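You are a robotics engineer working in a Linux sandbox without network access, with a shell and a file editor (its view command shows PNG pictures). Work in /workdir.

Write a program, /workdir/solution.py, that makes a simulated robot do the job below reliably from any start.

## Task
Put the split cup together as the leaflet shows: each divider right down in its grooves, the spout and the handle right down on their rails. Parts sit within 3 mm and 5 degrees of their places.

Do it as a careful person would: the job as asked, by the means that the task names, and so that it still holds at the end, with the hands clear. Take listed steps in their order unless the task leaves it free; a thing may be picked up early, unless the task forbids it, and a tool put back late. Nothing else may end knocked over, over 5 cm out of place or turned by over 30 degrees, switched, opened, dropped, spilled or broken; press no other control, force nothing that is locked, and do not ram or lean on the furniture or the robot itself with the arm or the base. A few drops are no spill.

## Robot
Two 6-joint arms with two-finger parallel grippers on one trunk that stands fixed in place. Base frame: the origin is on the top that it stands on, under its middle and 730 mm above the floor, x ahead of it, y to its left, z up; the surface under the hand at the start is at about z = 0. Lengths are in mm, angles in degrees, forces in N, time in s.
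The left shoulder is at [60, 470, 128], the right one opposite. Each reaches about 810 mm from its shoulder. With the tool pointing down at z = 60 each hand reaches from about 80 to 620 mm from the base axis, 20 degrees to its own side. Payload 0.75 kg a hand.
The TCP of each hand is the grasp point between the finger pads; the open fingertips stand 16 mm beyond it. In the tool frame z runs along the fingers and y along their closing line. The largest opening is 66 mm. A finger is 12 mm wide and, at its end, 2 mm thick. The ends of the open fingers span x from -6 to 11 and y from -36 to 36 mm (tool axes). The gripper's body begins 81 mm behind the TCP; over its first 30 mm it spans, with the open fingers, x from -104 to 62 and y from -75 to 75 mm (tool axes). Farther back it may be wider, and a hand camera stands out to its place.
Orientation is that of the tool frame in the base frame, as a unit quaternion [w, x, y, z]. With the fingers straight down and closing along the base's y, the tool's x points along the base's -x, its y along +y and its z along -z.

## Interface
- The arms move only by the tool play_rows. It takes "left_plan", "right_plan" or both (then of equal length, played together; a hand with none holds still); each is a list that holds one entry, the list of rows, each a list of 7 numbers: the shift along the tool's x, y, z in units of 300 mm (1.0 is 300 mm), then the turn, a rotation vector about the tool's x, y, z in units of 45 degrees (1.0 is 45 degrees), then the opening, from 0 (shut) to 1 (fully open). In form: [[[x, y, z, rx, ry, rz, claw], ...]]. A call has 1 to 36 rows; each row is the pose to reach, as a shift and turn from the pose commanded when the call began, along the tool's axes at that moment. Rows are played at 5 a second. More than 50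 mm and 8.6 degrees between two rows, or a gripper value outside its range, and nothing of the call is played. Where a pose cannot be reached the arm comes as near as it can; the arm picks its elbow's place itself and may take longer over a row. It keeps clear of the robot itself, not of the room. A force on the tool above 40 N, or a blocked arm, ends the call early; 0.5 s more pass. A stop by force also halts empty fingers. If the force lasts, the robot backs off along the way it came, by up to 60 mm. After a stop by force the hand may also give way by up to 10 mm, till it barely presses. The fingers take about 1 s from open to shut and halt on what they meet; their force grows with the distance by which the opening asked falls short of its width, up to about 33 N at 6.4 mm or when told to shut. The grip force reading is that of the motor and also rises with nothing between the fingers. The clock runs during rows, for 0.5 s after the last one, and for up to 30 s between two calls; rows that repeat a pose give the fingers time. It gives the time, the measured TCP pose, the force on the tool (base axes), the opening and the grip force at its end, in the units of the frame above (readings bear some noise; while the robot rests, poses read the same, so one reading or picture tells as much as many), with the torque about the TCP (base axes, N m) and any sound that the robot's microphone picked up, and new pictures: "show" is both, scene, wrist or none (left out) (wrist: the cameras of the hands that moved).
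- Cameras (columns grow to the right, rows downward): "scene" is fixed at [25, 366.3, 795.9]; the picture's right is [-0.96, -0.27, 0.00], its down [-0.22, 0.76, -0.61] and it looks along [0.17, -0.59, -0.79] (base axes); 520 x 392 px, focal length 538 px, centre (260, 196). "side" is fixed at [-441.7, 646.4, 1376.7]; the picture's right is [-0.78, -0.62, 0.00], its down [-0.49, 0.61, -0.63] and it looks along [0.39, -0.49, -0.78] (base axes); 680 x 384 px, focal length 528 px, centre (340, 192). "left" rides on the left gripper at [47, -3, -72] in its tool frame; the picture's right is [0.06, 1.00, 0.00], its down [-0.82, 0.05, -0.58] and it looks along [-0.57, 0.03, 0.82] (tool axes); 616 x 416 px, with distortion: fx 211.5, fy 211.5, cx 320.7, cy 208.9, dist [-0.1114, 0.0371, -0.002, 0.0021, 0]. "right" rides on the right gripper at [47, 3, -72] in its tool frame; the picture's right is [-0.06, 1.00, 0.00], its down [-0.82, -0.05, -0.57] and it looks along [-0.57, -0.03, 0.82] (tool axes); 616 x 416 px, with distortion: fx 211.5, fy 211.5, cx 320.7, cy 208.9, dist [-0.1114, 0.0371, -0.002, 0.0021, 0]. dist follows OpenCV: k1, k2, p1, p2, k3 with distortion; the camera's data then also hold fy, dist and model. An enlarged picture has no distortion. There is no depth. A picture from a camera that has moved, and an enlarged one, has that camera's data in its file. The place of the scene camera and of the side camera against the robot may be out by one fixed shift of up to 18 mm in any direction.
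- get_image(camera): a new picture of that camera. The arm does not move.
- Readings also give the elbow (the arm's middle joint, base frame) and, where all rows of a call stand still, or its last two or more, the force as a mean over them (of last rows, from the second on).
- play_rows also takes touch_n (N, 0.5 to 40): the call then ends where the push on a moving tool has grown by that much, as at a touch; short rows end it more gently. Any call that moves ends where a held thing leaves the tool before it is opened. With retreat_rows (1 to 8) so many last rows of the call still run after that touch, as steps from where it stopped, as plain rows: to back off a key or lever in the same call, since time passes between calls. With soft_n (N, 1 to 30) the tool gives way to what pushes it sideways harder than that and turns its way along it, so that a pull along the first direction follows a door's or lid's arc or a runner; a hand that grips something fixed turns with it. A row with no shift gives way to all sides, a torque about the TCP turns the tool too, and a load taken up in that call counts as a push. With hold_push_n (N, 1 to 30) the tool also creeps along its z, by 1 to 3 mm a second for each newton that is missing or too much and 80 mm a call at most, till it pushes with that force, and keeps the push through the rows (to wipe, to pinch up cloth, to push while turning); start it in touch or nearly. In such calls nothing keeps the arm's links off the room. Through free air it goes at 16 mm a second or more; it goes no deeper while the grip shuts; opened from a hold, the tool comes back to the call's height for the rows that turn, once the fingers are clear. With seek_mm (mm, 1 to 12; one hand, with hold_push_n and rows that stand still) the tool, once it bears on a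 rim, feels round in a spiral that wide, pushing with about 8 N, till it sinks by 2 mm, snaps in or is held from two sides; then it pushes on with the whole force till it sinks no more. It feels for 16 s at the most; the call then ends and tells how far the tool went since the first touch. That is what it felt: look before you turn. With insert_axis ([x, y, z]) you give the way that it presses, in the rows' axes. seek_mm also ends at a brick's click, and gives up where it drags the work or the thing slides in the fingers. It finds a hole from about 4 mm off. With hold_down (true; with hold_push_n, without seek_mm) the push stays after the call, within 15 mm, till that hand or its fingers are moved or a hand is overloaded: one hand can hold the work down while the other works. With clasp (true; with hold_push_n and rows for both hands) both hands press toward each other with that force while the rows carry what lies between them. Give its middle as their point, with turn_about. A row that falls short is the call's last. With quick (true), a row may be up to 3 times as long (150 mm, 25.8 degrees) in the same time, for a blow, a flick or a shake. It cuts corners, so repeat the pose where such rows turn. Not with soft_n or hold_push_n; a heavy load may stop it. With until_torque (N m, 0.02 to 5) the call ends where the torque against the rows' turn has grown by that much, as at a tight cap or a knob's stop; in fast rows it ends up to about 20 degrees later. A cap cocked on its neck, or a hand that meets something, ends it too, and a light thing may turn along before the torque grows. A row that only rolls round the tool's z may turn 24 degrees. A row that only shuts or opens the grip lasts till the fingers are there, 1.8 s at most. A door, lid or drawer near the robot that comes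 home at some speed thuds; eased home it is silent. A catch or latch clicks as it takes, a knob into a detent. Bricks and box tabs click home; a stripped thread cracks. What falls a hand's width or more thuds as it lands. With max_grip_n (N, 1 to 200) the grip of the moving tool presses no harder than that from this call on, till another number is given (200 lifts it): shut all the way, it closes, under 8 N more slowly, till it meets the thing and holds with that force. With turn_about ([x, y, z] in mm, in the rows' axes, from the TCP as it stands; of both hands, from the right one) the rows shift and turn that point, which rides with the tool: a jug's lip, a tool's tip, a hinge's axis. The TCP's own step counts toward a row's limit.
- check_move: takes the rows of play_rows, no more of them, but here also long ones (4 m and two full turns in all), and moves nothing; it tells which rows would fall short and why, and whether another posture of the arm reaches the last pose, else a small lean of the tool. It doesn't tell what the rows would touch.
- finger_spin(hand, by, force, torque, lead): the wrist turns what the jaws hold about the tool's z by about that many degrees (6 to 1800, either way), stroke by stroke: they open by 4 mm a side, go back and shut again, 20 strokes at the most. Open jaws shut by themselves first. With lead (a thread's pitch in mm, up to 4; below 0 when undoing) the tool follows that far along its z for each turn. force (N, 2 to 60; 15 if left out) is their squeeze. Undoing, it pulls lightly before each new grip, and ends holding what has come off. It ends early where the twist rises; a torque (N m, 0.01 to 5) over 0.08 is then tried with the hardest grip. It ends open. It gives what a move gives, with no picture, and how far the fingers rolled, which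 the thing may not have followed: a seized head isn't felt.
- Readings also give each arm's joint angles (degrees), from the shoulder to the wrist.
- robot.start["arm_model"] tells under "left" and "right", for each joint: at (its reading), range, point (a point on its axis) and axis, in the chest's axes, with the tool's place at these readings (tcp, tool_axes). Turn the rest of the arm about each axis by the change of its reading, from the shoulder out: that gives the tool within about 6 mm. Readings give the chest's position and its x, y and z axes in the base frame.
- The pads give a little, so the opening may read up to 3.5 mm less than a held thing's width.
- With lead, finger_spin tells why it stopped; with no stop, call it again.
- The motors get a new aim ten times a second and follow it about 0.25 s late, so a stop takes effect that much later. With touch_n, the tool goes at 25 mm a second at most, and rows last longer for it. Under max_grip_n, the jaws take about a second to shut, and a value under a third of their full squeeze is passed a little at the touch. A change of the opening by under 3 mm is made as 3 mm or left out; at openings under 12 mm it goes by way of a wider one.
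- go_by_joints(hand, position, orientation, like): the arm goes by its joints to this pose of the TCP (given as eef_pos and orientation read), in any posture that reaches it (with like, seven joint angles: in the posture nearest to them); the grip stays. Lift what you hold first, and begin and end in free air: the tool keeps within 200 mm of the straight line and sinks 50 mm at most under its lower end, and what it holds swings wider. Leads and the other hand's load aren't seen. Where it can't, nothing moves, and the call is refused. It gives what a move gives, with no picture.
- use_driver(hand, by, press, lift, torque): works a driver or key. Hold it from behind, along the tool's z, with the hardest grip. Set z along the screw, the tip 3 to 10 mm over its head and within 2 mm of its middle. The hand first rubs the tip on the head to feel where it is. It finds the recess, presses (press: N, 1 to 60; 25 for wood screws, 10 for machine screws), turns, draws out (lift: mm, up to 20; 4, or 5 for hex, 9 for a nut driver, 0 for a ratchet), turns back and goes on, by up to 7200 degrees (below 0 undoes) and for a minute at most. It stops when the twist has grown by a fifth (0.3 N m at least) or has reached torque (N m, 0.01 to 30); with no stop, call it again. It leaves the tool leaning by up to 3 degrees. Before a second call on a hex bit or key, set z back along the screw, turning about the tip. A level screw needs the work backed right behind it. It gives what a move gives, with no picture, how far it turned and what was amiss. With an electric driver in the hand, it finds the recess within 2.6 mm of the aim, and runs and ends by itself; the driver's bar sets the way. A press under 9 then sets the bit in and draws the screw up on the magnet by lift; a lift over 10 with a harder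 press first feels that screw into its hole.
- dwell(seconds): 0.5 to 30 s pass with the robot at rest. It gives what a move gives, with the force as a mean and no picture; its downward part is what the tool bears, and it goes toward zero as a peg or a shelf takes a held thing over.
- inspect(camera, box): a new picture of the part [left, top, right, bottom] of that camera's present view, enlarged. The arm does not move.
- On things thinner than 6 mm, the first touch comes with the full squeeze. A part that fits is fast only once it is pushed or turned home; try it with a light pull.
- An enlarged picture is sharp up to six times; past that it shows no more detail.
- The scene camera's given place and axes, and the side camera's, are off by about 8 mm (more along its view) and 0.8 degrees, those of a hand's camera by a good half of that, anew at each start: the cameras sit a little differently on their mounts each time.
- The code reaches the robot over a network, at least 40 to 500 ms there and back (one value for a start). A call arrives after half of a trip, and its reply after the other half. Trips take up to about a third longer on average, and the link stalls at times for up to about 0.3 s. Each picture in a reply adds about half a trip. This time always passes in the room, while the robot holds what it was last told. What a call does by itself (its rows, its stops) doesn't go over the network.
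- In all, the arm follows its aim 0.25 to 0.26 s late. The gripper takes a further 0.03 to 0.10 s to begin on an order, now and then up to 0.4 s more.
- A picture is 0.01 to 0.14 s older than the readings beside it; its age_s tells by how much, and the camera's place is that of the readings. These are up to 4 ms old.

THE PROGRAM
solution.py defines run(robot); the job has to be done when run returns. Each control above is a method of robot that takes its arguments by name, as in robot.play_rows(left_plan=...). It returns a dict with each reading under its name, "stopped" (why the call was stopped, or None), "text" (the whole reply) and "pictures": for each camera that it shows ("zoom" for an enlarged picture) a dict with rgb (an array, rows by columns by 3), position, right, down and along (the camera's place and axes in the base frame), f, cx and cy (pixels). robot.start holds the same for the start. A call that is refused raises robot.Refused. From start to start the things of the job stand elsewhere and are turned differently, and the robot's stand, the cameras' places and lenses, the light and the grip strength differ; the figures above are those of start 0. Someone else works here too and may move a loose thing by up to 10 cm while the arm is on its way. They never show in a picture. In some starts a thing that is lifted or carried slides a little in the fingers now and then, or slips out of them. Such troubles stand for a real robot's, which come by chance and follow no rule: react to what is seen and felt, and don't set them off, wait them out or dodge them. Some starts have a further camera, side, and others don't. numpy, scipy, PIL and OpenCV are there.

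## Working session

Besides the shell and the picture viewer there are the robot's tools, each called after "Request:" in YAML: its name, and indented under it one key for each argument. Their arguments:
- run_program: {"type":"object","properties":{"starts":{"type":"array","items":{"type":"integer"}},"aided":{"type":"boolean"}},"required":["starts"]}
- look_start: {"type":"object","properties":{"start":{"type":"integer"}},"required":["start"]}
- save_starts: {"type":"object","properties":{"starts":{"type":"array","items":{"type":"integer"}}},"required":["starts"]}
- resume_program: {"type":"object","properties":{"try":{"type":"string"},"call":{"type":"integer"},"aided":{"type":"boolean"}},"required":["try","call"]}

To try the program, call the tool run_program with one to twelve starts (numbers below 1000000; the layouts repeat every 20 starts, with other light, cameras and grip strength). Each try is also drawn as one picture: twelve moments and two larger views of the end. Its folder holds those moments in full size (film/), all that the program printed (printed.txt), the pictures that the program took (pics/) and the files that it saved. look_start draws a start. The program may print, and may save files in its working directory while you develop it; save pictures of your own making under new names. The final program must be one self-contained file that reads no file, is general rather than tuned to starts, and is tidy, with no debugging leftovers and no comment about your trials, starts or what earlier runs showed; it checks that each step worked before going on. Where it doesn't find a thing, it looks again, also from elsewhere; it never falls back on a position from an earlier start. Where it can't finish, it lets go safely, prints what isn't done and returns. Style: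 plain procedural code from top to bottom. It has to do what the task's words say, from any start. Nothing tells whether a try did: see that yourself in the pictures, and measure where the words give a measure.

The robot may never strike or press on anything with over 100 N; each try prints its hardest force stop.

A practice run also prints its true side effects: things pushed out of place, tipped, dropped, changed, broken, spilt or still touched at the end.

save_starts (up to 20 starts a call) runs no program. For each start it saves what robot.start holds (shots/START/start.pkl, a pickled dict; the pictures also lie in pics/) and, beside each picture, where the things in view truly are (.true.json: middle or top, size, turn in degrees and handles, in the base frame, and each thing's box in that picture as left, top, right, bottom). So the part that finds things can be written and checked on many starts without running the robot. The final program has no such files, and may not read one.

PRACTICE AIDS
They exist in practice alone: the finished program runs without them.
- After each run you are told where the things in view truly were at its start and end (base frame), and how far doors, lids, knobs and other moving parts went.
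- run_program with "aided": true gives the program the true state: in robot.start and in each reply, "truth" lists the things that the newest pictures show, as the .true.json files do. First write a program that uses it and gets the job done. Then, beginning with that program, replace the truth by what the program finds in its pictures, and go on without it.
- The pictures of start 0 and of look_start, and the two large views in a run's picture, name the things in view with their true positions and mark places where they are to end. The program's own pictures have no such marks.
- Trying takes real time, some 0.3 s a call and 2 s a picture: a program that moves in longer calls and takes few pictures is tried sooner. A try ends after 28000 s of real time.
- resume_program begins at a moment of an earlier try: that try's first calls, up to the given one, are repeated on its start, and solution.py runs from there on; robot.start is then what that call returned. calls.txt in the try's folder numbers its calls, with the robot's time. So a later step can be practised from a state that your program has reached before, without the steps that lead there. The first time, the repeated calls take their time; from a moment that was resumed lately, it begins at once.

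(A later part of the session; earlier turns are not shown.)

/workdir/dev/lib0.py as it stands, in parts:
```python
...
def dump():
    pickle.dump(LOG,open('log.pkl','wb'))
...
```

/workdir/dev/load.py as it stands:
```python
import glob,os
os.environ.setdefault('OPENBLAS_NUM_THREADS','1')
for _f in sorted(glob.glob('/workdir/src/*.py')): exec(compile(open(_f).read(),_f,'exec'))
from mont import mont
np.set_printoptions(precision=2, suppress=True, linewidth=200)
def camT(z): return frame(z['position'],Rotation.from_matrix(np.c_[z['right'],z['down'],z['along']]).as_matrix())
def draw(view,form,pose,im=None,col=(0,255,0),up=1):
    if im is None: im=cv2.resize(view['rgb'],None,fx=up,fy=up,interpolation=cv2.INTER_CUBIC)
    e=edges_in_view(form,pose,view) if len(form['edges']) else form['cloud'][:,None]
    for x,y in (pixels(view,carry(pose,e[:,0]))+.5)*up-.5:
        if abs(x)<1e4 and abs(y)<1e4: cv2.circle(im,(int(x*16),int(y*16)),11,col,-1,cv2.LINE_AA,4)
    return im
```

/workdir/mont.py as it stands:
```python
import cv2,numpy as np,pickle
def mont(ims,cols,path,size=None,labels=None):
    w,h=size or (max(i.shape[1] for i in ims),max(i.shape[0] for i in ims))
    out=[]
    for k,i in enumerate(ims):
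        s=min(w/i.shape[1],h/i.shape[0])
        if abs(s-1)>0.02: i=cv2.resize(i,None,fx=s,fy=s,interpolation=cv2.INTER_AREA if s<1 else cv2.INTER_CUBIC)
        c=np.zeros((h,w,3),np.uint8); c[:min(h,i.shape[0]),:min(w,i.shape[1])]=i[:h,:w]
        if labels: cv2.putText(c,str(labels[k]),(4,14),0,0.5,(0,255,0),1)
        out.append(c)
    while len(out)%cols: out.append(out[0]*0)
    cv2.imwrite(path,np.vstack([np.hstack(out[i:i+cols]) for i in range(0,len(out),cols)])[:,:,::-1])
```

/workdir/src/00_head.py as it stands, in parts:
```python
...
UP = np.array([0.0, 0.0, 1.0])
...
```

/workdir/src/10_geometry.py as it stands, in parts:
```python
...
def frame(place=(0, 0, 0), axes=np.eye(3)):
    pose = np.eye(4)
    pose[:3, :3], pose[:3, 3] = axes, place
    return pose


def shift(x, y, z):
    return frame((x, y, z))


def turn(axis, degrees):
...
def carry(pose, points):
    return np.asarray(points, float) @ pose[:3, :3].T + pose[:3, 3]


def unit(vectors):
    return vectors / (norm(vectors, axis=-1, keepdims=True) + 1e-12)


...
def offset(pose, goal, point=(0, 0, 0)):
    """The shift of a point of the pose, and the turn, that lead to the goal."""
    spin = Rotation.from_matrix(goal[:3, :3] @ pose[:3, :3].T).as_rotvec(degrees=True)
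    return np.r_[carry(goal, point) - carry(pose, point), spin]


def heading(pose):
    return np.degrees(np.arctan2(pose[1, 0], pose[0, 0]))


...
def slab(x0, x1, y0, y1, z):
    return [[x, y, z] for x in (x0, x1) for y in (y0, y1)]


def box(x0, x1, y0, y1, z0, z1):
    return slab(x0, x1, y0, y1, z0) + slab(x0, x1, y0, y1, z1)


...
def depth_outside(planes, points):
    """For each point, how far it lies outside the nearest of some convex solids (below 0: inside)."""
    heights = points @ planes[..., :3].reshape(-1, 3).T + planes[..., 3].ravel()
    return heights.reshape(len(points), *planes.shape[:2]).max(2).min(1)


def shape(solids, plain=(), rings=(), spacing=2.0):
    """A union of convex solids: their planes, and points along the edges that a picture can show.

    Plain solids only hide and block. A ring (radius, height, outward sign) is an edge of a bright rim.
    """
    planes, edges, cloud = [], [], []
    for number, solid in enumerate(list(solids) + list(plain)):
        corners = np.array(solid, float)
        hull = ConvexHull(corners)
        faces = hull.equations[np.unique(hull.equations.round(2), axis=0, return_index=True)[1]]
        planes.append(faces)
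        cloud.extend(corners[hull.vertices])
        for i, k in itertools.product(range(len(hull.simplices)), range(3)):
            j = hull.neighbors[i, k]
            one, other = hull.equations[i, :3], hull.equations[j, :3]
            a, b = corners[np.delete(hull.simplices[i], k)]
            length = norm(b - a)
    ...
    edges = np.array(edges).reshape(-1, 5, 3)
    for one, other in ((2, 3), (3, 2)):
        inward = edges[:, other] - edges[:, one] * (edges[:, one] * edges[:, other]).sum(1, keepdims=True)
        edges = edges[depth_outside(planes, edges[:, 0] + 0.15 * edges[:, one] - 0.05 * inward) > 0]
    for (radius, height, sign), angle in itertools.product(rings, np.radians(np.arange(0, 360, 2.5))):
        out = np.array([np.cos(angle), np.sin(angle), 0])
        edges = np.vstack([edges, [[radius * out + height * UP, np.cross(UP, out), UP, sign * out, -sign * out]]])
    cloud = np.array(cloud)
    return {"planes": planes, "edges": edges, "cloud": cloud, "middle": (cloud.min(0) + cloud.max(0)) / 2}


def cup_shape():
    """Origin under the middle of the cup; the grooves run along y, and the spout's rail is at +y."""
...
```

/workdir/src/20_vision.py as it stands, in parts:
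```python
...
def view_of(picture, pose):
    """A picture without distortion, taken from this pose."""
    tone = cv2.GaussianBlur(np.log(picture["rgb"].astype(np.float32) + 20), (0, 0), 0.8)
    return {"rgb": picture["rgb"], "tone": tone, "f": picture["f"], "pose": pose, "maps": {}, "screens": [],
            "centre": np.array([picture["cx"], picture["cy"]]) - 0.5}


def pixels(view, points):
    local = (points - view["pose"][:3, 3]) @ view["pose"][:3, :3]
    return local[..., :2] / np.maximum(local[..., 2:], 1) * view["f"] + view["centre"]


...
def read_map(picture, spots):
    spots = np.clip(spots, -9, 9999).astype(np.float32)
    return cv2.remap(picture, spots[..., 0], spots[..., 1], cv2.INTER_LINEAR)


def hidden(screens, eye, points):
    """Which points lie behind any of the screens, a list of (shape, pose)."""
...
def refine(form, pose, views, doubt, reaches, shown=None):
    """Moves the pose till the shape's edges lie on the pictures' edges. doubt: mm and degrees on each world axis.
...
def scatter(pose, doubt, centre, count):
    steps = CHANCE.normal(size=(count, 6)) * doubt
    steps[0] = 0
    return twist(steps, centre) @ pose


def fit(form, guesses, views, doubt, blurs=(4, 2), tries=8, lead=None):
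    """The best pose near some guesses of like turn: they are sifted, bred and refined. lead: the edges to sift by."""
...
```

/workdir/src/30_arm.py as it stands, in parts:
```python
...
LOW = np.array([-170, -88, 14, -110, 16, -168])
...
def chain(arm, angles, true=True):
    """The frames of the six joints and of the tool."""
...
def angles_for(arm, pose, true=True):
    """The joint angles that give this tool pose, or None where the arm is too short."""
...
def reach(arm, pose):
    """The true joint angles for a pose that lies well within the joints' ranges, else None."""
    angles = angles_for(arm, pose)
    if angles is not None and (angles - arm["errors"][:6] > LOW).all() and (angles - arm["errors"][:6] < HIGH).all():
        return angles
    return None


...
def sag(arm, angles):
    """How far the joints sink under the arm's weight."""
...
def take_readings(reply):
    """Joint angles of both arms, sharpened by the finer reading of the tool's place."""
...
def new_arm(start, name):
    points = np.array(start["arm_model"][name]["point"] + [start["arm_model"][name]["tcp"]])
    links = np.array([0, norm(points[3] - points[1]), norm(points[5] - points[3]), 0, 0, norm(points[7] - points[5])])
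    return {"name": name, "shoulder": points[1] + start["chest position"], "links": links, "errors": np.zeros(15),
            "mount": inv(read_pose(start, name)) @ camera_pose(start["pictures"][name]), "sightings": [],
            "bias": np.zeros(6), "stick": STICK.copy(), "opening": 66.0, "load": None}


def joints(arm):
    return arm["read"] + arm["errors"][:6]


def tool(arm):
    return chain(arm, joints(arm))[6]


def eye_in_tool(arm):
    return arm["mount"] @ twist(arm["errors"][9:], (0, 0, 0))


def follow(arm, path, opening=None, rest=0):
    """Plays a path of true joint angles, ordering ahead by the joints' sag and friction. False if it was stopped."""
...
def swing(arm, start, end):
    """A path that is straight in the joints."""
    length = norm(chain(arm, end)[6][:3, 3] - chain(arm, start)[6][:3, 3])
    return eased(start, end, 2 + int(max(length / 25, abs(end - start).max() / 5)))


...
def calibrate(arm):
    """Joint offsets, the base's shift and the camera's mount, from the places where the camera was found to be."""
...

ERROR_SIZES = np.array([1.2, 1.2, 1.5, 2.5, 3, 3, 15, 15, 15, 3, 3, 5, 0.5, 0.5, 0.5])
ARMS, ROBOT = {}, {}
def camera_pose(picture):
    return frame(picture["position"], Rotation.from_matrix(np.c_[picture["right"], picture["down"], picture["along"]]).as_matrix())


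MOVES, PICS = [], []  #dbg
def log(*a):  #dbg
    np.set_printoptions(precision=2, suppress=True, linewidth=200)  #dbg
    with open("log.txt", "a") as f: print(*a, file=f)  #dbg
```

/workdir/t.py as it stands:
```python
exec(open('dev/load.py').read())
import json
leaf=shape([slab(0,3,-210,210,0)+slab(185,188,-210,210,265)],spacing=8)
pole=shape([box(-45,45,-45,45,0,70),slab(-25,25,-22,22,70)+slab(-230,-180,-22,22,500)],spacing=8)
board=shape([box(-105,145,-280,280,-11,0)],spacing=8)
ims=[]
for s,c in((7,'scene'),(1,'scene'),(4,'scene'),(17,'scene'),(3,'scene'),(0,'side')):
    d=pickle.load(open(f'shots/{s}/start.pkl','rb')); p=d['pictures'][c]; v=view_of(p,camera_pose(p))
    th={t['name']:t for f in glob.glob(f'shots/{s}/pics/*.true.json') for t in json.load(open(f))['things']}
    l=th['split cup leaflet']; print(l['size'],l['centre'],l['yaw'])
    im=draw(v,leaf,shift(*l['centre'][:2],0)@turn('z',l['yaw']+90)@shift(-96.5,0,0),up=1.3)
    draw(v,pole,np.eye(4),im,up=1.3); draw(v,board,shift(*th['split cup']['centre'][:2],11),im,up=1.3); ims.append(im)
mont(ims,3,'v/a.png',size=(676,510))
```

View /workdir/v/a.png

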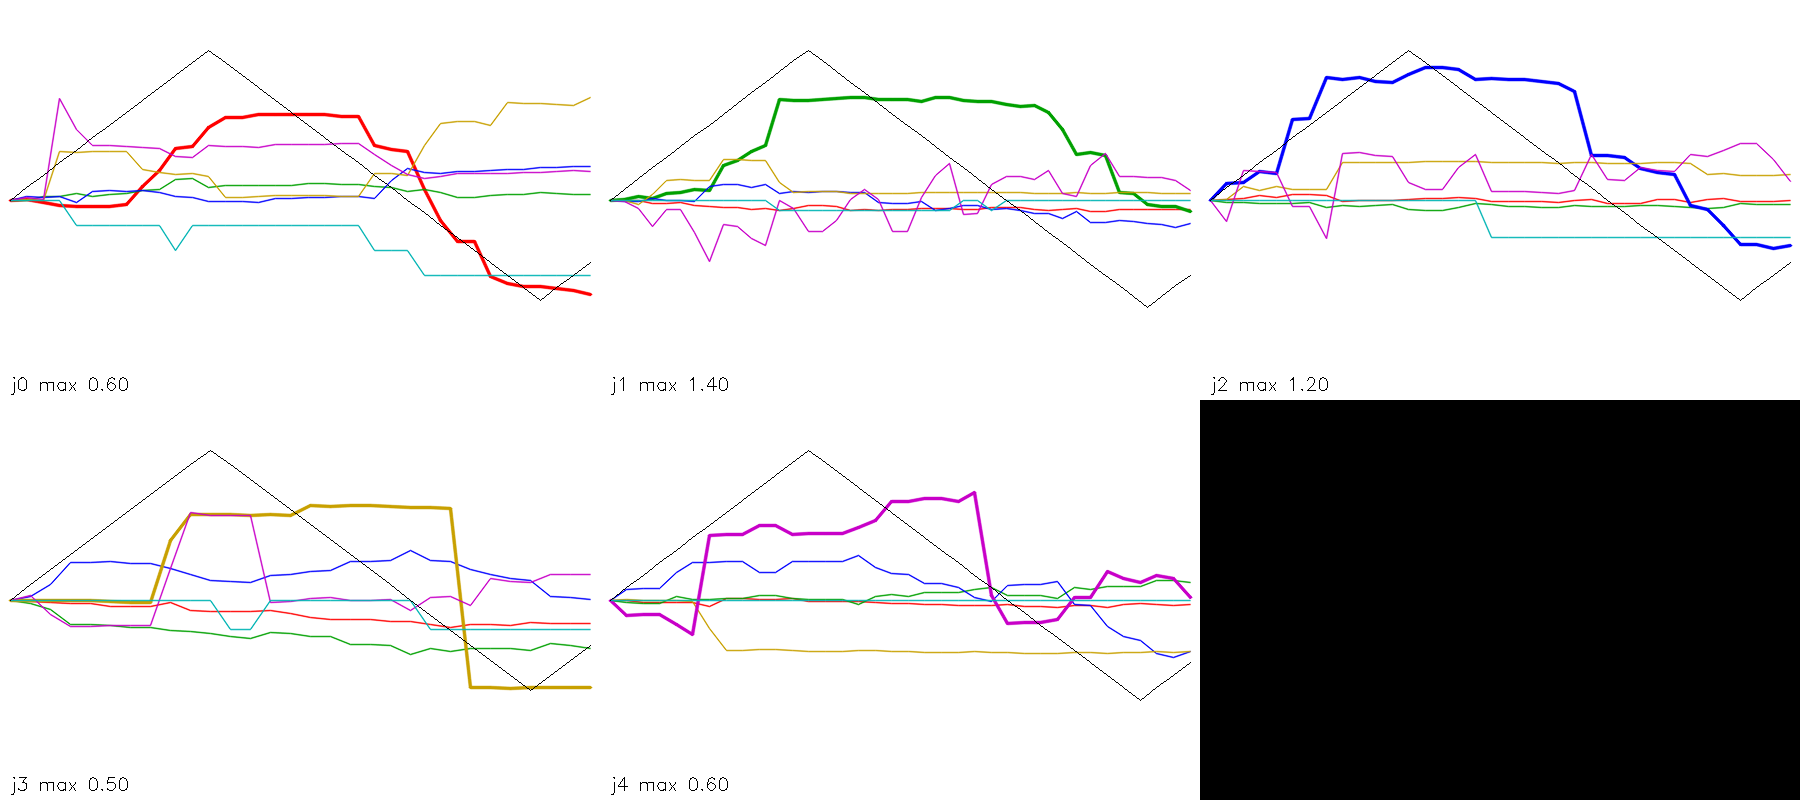

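```bash
cd /workdir && sed -i "s/(17,'scene')/(10,'scene')/; s/(3,'scene')/(5,'scene')/" t.py && python t.py
```

```text
[420.0, 193.0, 265.0] [598.0, 2.0, 133.0] -95.0
[420.0, 193.0, 265.0] [461.0, 140.0, 133.0] -89.0
[420.0, 193.0, 265.0] [550.0, -42.0, 133.0] -92.0
[420.0, 193.0, 265.0] [609.0, -158.0, 133.0] -88.0
[420.0, 193.0, 265.0] [498.0, -48.0, 133.0] -87.0
[420.0, 193.0, 265.0] [508.0, -66.0, 133.0] -90.0
```

View /workdir/v/a.png

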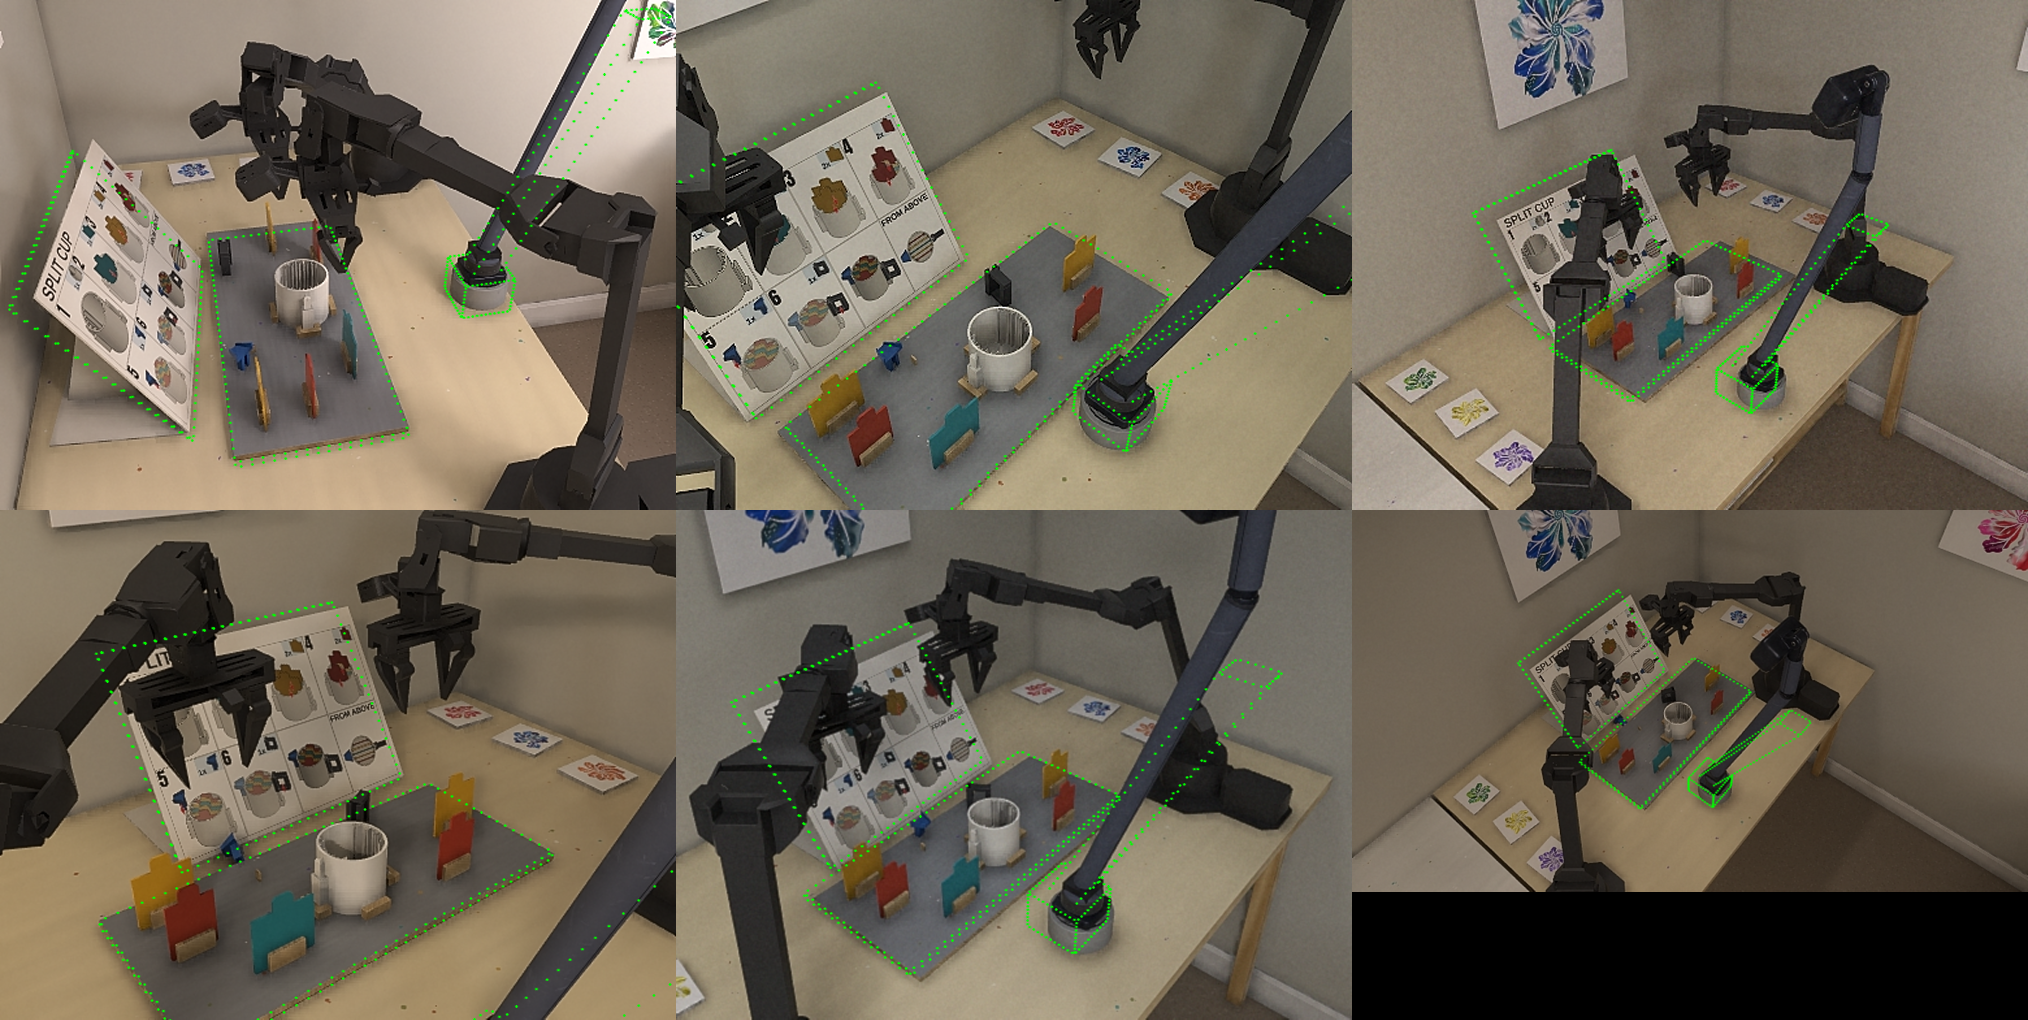

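```bash
cd /workdir && python - <<'E'
s=open('src/10_geometry.py').read()
s=s.replace('''    planes, edges, cloud = [], [], []
    for number, solid in enumerate(list(solids) + list(plain)):
        corners = np.array(solid, float)
''','''    planes, edges, cloud = [], [], []
    lumps = [np.array(solid, float) for solid in list(solids) + list(plain)]
    for number, corners in enumerate(lumps):
''')
s=s.replace('''    return {"planes": planes, "edges": edges, "cloud": cloud, "middle": (cloud.min(0) + cloud.max(0)) / 2}
''','''    low, high = cloud.min(0), cloud.max(0)
    return {"lumps": lumps, "planes": planes, "edges": edges, "cloud": cloud, "low": low, "high": high,
            "middle": (low + high) / 2, "radius": norm(high - low) / 2}


def gap(one, other, far=40):
    """About how far apart two placed shapes, each a (shape, pose), are; at most far."""
    least = norm(carry(one[1], one[0]["middle"]) - carry(other[1], other[0]["middle"])) - one[0]["radius"] - other[0]["radius"]
    if least > far:
        return far
    least, between = far, inv(other[1]) @ one[1]
    for form, points in ((other[0], carry(between, one[0]["cloud"])), (one[0], carry(inv(between), other[0]["cloud"]))):
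        points = points[np.maximum(form["low"] - points, points - form["high"]).max(1) < least]
        if len(points):
            least = min(least, depth_outside(form["planes"], points).min())
    return least


def clearance(ones, others, far=40):
    for one, other in itertools.product(ones, others):
        far = gap(one, other, far)
        if far < -5:
            break
    return far


def prism(radius, z0, z1):
    return [[radius * np.cos(a), radius * np.sin(a), z] for a in np.radians(np.arange(0, 360, 15)) for z in (z0, z1)]
''')
s+='''
CUP = cup_shape()
CUP_OUTSIDE = shape([prism(44.3, 0, 80), box(-5.5, 5.5, 43, 52.5, 50, 74), box(-9, 9, 43, 56, 0, 50), box(-8, 8, -52.5, -43, 18, 66),
                     box(-9, 9, -56, -43, 0, 18), box(-55, 55, -20, 20, 0, 12), box(-20, 20, -66, 66, 0, 12)], spacing=3)
BOARD_TOP = 11.0
BOARD = shape([box(-105, 145, -280, 280, -BOARD_TOP, 0)], spacing=3)
STAND = shape([box(-24, 24, -8, 8, 0, 24)], spacing=4)
TABLE = shape([box(-200, 900, -900, 900, -200, 0)], spacing=200)
LEAFLET = shape([slab(0, 3, -210, 210, 4) + slab(148, 151, -210, 210, 262)], spacing=5)
POLE = shape([prism(46, 0, 75), slab(-28, 28, -25, 25, 70) + slab(-215, -160, -25, 25, 620)], spacing=12)

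FINGERS = {side: shape([slab(-3.5, 8, 0, 2 * side, 17) + slab(-21, 18, 3 * side, 23 * side, -25)
                        + slab(-31, 31, 4.5 * side, 28 * side, -45) + slab(-23, 23, 7 * side, 27 * side, -70)]) for side in (-1, 1)}
PALM = shape([box(-25, 25, -76, 76, -101, -68), box(25, 62, -11, 11, -92, -67), box(-110, -25, -23, 23, -137, -88),
              box(-45, 28, -36, 36, -220, -101)], spacing=10)
FOREARM = shape([box(-32, 32, -40, 40, -35, 325)], spacing=12)
UPPER_ARM = shape([box(-75, 35, -40, 40, 0, 335)], spacing=15)
'''
open('src/10_geometry.py','w').write(s)
E
cat > src/40_paths.py <<'E'


# ---------------------------------------------------------------- keeping clear, and looking

ROOM = {"table": (TABLE, np.eye(4)), "pole": (POLE, np.eye(4))}


def fingers(pose, opening):
    return [(FINGERS[side], pose @ shift(0, side * opening / 2, 0)) for side in (-1, 1)]


def body(arm, angles, opening=None):
    """The arm's shapes at these angles: fingers, palm, links and what it holds."""
    frames = chain(arm, angles)
    load = [(arm["load"]["form"], frames[6] @ arm["grasp"])] if arm["load"] else []
    return (fingers(frames[6], arm["width"] if opening is None else opening)
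            + [(PALM, frames[6]), (FOREARM, frames[2]), (UPPER_ARM, frames[1])] + load)


def other_arm(arm):
    return ARMS["left" if arm["name"] == "right" else "right"]


def lying_about(but=None):
    return [(part["form"], part["pose"]) for part in PARTS if part["pose"] is not None and part is not but]


def obstacles(arm):
    return list(ROOM.values()) + lying_about() + body(other_arm(arm), joints(other_arm(arm)))


def margin(arm):
    return 15 if len(arm["sightings"]) > 2 else 30


def route(arm, goal):
    """The shortest clear way to these joint angles by a few raised postures, as a list of stops, or None."""
    things, start = obstacles(arm), joints(arm)
    least = min([margin(arm)] + [clearance(body(arm, angles), things) - 1 for angles in (start, goal)])
    raised = [angles - [0, lift, 0, 0, 0, 0] for angles in (start, goal, (start + goal) / 2) for lift in (10, 25, 45)]
    stops = [start, goal] + [angles for angles in raised if angles[1] > LOW[1]] + [resting(arm)]
    free = {}

    def clear(i, j):
        if (i, j) not in free:
            count = 3 + int((abs(stops[j] - stops[i]) * [10, 10, 8, 4, 5, 2]).sum() / 35)
            free[i, j] = all(clearance(body(arm, angles), things, least + 1) > least
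                             for angles in np.linspace(stops[i], stops[j], count)[1:])
        return free[i, j]

    ways = [(0, *between, 1) for count in range(4) for between in itertools.permutations(range(2, len(stops)), count)]
    for way in sorted(ways, key=lambda way: sum(abs(stops[i] - stops[j]).max() + 10 for i, j in zip(way, way[1:]))):
        if all(clear(i, j) for i, j in zip(way, way[1:])):
            return [stops[i] for i in way]
    return None


def travel(arm, goal):
    stops = route(arm, goal)
    return stops is not None and follow(arm, [angles for a, b in zip(stops, stops[1:]) for angles in swing(arm, a, b)], rest=1)


def resting(arm):
    return angles_for(arm, shift(270, 0.85 * arm["shoulder"][1], 300) @ turn("y", 180))


def park(arm):
    return abs(joints(arm) - resting(arm)).max() < 3 or travel(arm, resting(arm))


def direction(azimuth, elevation):
    return (turn("z", azimuth) @ turn("y", -elevation))[:3, 0]


OUTLOOKS = np.array([turn("z", azimuth) @ turn("y", -90 - elevation) @ turn("z", roll)
                     for elevation in range(15, 86, 10) for azimuth in range(0, 360, 15) for roll in range(0, 360, 30)])


def vantage(arm, points, wish, distance, spin=None, but=None, lean=12):
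    """Takes the hand's camera to a free place that shows these points, from near the direction wished for.

    spin: the angle wished for the last joint. but: a part that doesn't count as being in the way of the view.
    """
    target, offers = points.mean(0), []
    to_tool = turn("y", lean) @ shift(*-arm["mount"][:3, 3])
    for outlook in OUTLOOKS[-OUTLOOKS[:, :3, 2] @ wish > 0.35]:
        eye = target - distance * outlook[:3, 2]
        angles = reach(arm, frame(eye, outlook[:3, :3]) @ to_tool)
        if angles is not None:
            effort = 0.06 * abs(angles - joints(arm)).max() + (0 if spin is None else 0.15 * abs(angles[5] - spin))
            offers.append((np.degrees(np.arccos(min(-outlook[:3, 2] @ wish, 1))) + effort, eye, angles))
    things, fair = obstacles(arm), []
    screens = [ROOM[name] for name in ("cup", "leaflet", "pole") if name in ROOM] + lying_about(but)
    screens += body(other_arm(arm), joints(other_arm(arm)))[:5]
    for cost, eye, angles in sorted(offers, key=lambda offer: offer[0]):
        if len(fair) >= 60 or fair and cost > min(offer[0] for offer in fair) + 5:
            break
        if clearance(body(arm, angles), things) > margin(arm) + 5:
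            fair.append((cost + 90 * hidden(screens, eye, points).mean(), angles))
    return any(travel(arm, angles) for _, angles in sorted(fair, key=lambda offer: offer[0])[:4])


def snap(name, centre=None, radius=0):
    """An enlarged picture of a ball about this centre, or all that the camera sees. None if it is out of view."""
    lens = ROBOT["is"].start["pictures"][name]
    pose = tool(ARMS[name]) @ eye_in_tool(ARMS[name]) if name in ARMS else camera_pose(lens)
    middle = half = np.array(lens["rgb"].shape[1::-1]) / 2
    if centre is not None:
        local = carry(inv(pose), centre)
        rays = (local[:2] + radius * np.array([[1, 0], [-1, 0], [0, 1], [0, -1]])) / max(local[2], 1)
        square, (k1, k2) = (rays ** 2).sum(1, keepdims=True), lens.get("dist", [0, 0])[:2]
        spots = rays * (1 + k1 * square + k2 * square ** 2) * lens["f"] + [lens["cx"], lens["cy"]]
        if (abs(spots.mean(0) - middle) > half).any():
            return None
        half = half * np.clip((np.ptp(spots, axis=0) / half / 2).max(), 1 / 6, 1)
        middle = np.clip((spots.min(0) + spots.max(0)) / 2, half, 2 * middle - half)
    reply = ROBOT["is"].inspect(camera=name, box=np.r_[middle - half, middle + half].tolist())
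    if name in ARMS:
        take_readings(reply)
        pose = tool(ARMS[name]) @ eye_in_tool(ARMS[name])
    view = view_of(reply["pictures"]["zoom"], pose)
    view["camera"] = name
    view["robot"] = [piece for arm in ARMS.values() for piece in body(arm, joints(arm))[:2 if arm["name"] == name else 5]]
    view["screens"] = list(view["robot"])
    PICS.append(dict(pic=reply["pictures"]["zoom"], pose=pose, cam=name, t=reply["t"], truth=reply.get("truth"), tag=ROBOT.get("tag"), robot=[p for _, p in view["robot"]], arms={n: dict(read=a["read"], q=joints(a), tool=tool(a), width=a["width"], errors=a["errors"]) for n, a in ARMS.items()}))  #dbg
    view["n"] = len(PICS) - 1  #dbg
    return view
E
cat > src/50_survey.py <<'E'


# ---------------------------------------------------------------- the cup, and the arms' calibration

RIM = CUP["edges"][CUP["edges"][:, 0, 2] > 79.5]
SLIDE = np.array([1, 1, 0, 0, 0, 1]) + 1e-3


def cup_pose():
    return ROOM["cup"][1]


def peaks(poses, scores, count, apart):
    """The best few poses that lie apart from each other."""
    best = []
    while len(best) < count and scores.max() > -np.inf:
        best.append(poses[scores.argmax()])
        scores = np.where(norm(poses[:, :3, 3] - best[-1][:3, 3], axis=1) < apart, -np.inf, scores)
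    return best


def cup_places(view):
    """Where the picture shows a bright ring of the rim's size."""
    poses = np.array([shift(x, y, BOARD_TOP) for x in range(90, 480, 4) for y in range(-300, 300, 4)])
    ring = RIM[::10, 0] * [1, 1, 0]
    ring = unit(ring[norm(ring, axis=1) > 42])
    inner, rim, outer = (read_map(view["tone"], pixels(view, poses[:, None, :3, 3] + radius * ring + 80 * UP)).mean(2)
                         for radius in (35, 42.5, 50))
    scores = (np.clip(rim - inner, -0.3, 0.2) + np.clip(rim - outer, -0.3, 0.2)).mean(1)
    return peaks(poses, scores, 3, 40)


def fit_cup(view, guesses, doubt, turns):
    """The rim first, then the turn of the grooves."""
    pose = fit(CUP, guesses, [view], doubt, blurs=(12, 6, 3), tries=3, lead=RIM)[0]
    return max((refine(CUP, pose @ turn("z", angle), [view], doubt, (8, 6, 5, 4, 3, 3)) for angle in turns),
               key=lambda result: result[1])


def find_cup():
    """The cup's pose by the first camera that shows it, or None."""
    for name in ROBOT["is"].start["pictures"]:
        if name in ARMS:
            follow(ARMS[name], swing(ARMS[name], joints(ARMS[name]), angles_for(ARMS[name], OVER_ALL)), rest=1)
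        for place in cup_places(snap(name)):
            view = snap(name, carry(place, (0, 0, 45)), 90)
            if view:
                pose, share = fit_cup(view, scatter(place, 5 * SLIDE, place[:3, 3], 500), 10 * SLIDE, range(0, 360, 6))
                log("cup", name, pose[:3, 3], heading(pose), share)  #dbg
                if share > 0.6:
                    return shift(*pose[:2, 3], BOARD_TOP) @ turn("z", heading(pose))
        if name in ARMS:
            park(ARMS[name])
    return None


def sight_cup(arm):
    """Finds where the hand's camera truly is, by the cup, and calibrates the arm anew. Gives the picture."""
    cup, known = cup_pose(), len(arm["sightings"])
    view = snap(arm["name"], carry(cup, (0, 0, 55)), 85 if known else 110)
    if view is None:
        return None
    spread = [4, 4, 4, 1.5, 1.5, 1.5] if known else [9, 9, 9, 4, 4, 4]
    pose, share = fit_cup(view, scatter(cup, spread, view["pose"][:3, 3], 3000), [15, 15, 15, 6, 6, 6], range(-14, 15, 2 if known < 3 else 7))
    seen = cup @ inv(pose) @ view["pose"]
    log("sight", arm["name"], view["n"], round(share, 2), offset(view["pose"], seen))  #dbg
    if share < 0.8:
        return None
    view["pose"] = seen
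    arm["sightings"].append((arm["read"], seen))
    calibrate(arm)
    return view


def calibrate_on_cup(arm):
    """Looks at the cup from several sides and with several turns of the wrist. Gives the pictures that served."""
    side, views = np.sign(arm["shoulder"][1]), []
    rim = carry(cup_pose(), RIM[::24, 0] + UP)
    for azimuth, elevation, spin in ((100, 75, 0), (90, 45, 0), (55, 55, 90), (145, 55, -90), (90, 80, 150), (120, 50, -150),
                                     (70, 65, -60), (130, 70, 60), (100, 55, 40)):
        if len(views) < 6 and vantage(arm, rim, direction(side * azimuth, elevation), 200 if views else 240, side * spin):
            views += filter(None, [sight_cup(arm)])
    log("errors", arm["errors"])  #dbg
    return views


OVER_ALL = shift(300, 0, 280) @ turn("y", 180)
E
cat > dev/e6.py <<'E'
PARTS=[]
def run(robot):
    try: run1(robot)
    except Exception: log(traceback.format_exc())
    pickle.dump((MOVES,PICS,ARMS,{k:v[1] for k,v in ROOM.items()},robot.start.get('truth')),open('log.pkl','wb'))
def run1(robot):
    ROBOT['is']=robot; t0=time.process_time()
    for n in('left','right'): ARMS[n]=new_arm(robot.start,n)
    take_readings(robot.start)
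    for a in ARMS.values(): a['order']=a['read']-sag(a,a['read'])
    for a in ARMS.values(): log('park',park(a))
    ROBOT['tag']='scene'
    cup=find_cup()
    ROOM['cup']=(CUP_OUTSIDE,cup); ROOM['board']=(BOARD,cup)
    ROOM['unknown']=(shape([box(-110,200,-290,290,-20,100),slab(150,400,-400,400,0)+slab(290,400,-400,400,270)],spacing=30),frame(cup[:3,3]))
    ROBOT['tag']='cal'
    for a in ARMS.values():
        calibrate_on_cup(a); park(a); log('cpu',time.process_time()-t0)
    for a in ARMS.values():
        s=np.sign(a['shoulder'][1]); ROBOT['tag']='cal'
        log('watch',vantage(a,cup[None,:3,3]+[40,s*70,110],direction(s*125,65),260,lean=25)); sight_cup(a)
    truth={}
    for a in ARMS.values():
        ROBOT['tag']='wide'; snap(a['name'])
        for t in PICS[-1]['truth'] or []: truth[t['name'],round(t['centre'][1]/50)]=t
    for t in robot.start['truth']: truth[t['name'],round(t['centre'][1]/50)]=t
    tc=[t for t in truth.values() if t['name']=='split cup'][0]; d=cup[:3,3]+[0,0,40]-tc['centre']; log('world shift',d,heading(cup))
    for t in truth.values():
        if t['name'] in('cup handle','pouring spout','wide divider') or 'divider' in t['name'] and t['centre'][1]>cup[1,3]:
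            for a in ARMS.values():
                ROBOT['tag']=t; snap(a['name'],t['centre']+d,75 if 'divider' in t['name'] else 45)
E
cat > t.py <<'E'
exec(open('dev/load.py').read())
import json
ims=[]
for s in range(20):
    d=pickle.load(open(f'shots/{s}/start.pkl','rb'))
    th={t['name']:t for f in glob.glob(f'shots/{s}/pics/*.true.json') for t in json.load(open(f))['things']}
    for c in('scene','side'):
        if c in d['pictures']:
            p=d['pictures'][c]; v=view_of(p,camera_pose(p)); t0=time.time()
            print(s,c,[(q[:2,3]-th['split cup']['centre'][:2]).astype(int).tolist() for q in cup_places(v)],round(time.time()-t0,2),list(d['pictures']))
E
python t.py
```

```text
0 scene [[-10, -16], [202, -64], [154, 112]] 0.07 ['scene', 'right', 'left', 'side']
0 side [[-14, -4], [202, -12], [222, 100]] 0.07 ['scene', 'right', 'left', 'side']
1 scene [[-4, 14], [232, -54], [264, 110]] 0.07 ['scene', 'right', 'left', 'side']
1 side [[-4, 6], [216, 54], [232, -58]] 0.07 ['scene', 'right', 'left', 'side']
2 scene [[-8, 2], [152, 90], [132, 178]] 0.07 ['scene', 'right', 'left', 'side']
2 side [[-12, 14], [172, 122], [100, 302]] 0.07 ['scene', 'right', 'left', 'side']
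3 scene [[10, -6], [198, 2], [238, 30]] 0.07 ['scene', 'right', 'left', 'side']
3 side [[2, -6], [170, -26], [170, -82]] 0.07 ['scene', 'right', 'left', 'side']
4 scene [[-32, -16], [132, -32], [172, -100]] 0.07 ['scene', 'right', 'left', 'side']
4 side [[8, 16], [168, 152], [208, 224]] 0.07 ['scene', 'right', 'left', 'side']
5 scene [[-26, 2], [170, 170], [134, 98]] 0.07 ['scene', 'right', 'left', 'side']
5 side [[14, -22], [206, 38], [222, -10]] 0.07 ['scene', 'right', 'left', 'side']
6 scene [[14, -14], [186, -142], [190, -86]] 0.07 ['scene', 'right', 'left', 'side']
6 side [[-10, -22], [174, -58], [118, -86]] 0.07 ['scene', 'right', 'left', 'side']
7 scene [[-2, -20], [-6, -60], [2, 20]] 0.07 ['scene', 'right', 'left', 'side']
7 side [[-6, 12], [82, 264], [42, 232]] 0.07 ['scene', 'right', 'left', 'side']
8 scene [[8, 4], [168, 200], [184, 88]] 0.07 ['scene', 'right', 'left', 'side']
8 side [[-16, 0], [172, 24], [-20, -60]] 0.07 ['scene', 'right', 'left', 'side']
9 scene [[20, 4], [40, 208], [208, 172]] 0.07 ['scene', 'right', 'left', 'side']
9 side [[-12, -8], [72, 216], [108, -40]] 0.07 ['scene', 'right', 'left', 'side']
10 scene [[-2, 4], [154, 108], [150, -48]] 0.07 ['scene', 'right', 'left', 'side']
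10 side [[-2, 8], [102, 332], [42, 76]] 0.07 ['scene', 'right', 'left', 'side']
11 scene [[0, -14], [212, 110], [36, 62]] 0.07 ['scene', 'right', 'left', 'side']
11 side [[-12, 2], [200, -78], [236, 218]] 0.07 ['scene', 'right', 'left', 'side']
12 scene [[-10, 22], [150, -90], [158, -2]] 0.07 ['scene', 'right', 'left', 'side']
12 side [[-10, 18], [198, 66], [-86, 146]] 0.07 ['scene', 'right', 'left', 'side']
13 scene [[-8, -12], [192, -12], [164, -228]] 0.07 ['scene', 'right', 'left', 'side']
13 side [[0, -24], [168, -116], [20, 56]] 0.07 ['scene', 'right', 'left', 'side']
14 scene [[-6, -6], [246, -118], [38, 274]] 0.07 ['scene', 'right', 'left', 'side']
14 side [[-2, 26], [194, -46], [154, 62]] 0.07 ['scene', 'right', 'left', 'side']
15 scene [[-10, 18], [254, 18], [226, 90]] 0.07 ['scene', 'right', 'left', 'side']
15 side [[14, 14], [194, 18], [146, -78]] 0.07 ['scene', 'right', 'left', 'side']
16 scene [[-10, 12], [258, 192], [178, 116]] 0.07 ['scene', 'right', 'left', 'side']
16 side [[-2, 0], [166, 36], [190, -128]] 0.07 ['scene', 'right', 'left', 'side']
17 scene [[-4, 10], [196, 94], [16, 214]] 0.07 ['scene', 'right', 'left', 'side']
17 side [[-4, 6], [64, 210], [208, 230]] 0.07 ['scene', 'right', 'left', 'side']
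18 scene [[18, -16], [2, 312], [86, 272]] 0.07 ['scene', 'right', 'left', 'side']
18 side [[2, 0], [66, -56], [42, -200]] 0.07 ['scene', 'right', 'left', 'side']
19 scene [[-6, -20], [178, 140], [198, 48]] 0.07 ['scene', 'right', 'left', 'side']
19 side [[-6, -16], [258, -60], [106, 304]] 0.07 ['scene', 'right', 'left', 'side']
```

```bash
cd /workdir && python - <<'E'
s=open('src/50_survey.py').read()
s=s.replace("[9, 9, 9, 4, 4, 4]","[15, 15, 8, 4, 4, 4]").replace("85 if known else 110","85 if known else 120").replace("view[\"pose\"][:3, 3], 3000), [15, 15, 15, 6, 6, 6]","view[\"pose\"][:3, 3], 4000), [20, 20, 20, 6, 6, 6]")
s=s.replace('''OVER_ALL = shift''','''def place_cup(pose):
    """Enters the cup and its board, and keeps the hands off all that isn't found yet."""
    ROOM.update(cup=(CUP_OUTSIDE, pose), board=(BOARD, pose), unknown=(UNKNOWN, frame(pose[:3, 3])))


def move_cup(motion, views):
    """Corrects the cup's place, and with it the places of the cameras that saw it."""
    place_cup(motion @ cup_pose())
    for view in views:
        view["pose"] = motion @ view["pose"]
    for arm in ARMS.values():
        arm["sightings"] = [(read, motion @ seen) for read, seen in arm["sightings"]]
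        if arm["sightings"]:
            calibrate(arm)


UNKNOWN = shape([box(-110, 200, -290, 290, -20, 100), slab(150, 400, -400, 400, 0) + slab(290, 400, -400, 400, 270)], spacing=30)
OVER_ALL = shift''')
open('src/50_survey.py','w').write(s)
s=open('src/30_arm.py').read()
s=s.replace("[1.2, 1.2, 1.5, 2.5, 3, 3, 15, 15, 15,","[1.2, 1.2, 1.5, 2.5, 3, 3, 25, 25, 8,")
open('src/30_arm.py','w').write(s)
s=open('dev/e6.py').read()
s=s.replace("""    ROOM['cup']=(CUP_OUTSIDE,cup); ROOM['board']=(BOARD,cup)
    ROOM['unknown']=(shape([box(-110,200,-290,290,-20,100),slab(150,400,-400,400,0)+slab(290,400,-400,400,270)],spacing=30),frame(cup[:3,3]))
""","    place_cup(cup); views=[]\n")
s=s.replace("calibrate_on_cup(a); park(a); log('cpu',time.process_time()-t0)","""views+=calibrate_on_cup(a)
        move_cup(shift(*-np.mean([b['errors'][6:8] for b in ARMS.values() if b['sightings']],axis=0),0),views)
        park(a); log('cpu',time.process_time()-t0,cup_pose()[:3,3])
    cup=cup_pose(); log('flip',[np.mean([refine(CUP,cup@turn('z',y),[v],[1,1,1,.3,.3,.3],(3,3))[1] for v in views]) for y in(0,180)])""")
open('dev/e6.py','w').write(s)
E
cat src/*.py dev/e6.py > solution.py
```

```text
(no output)
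```

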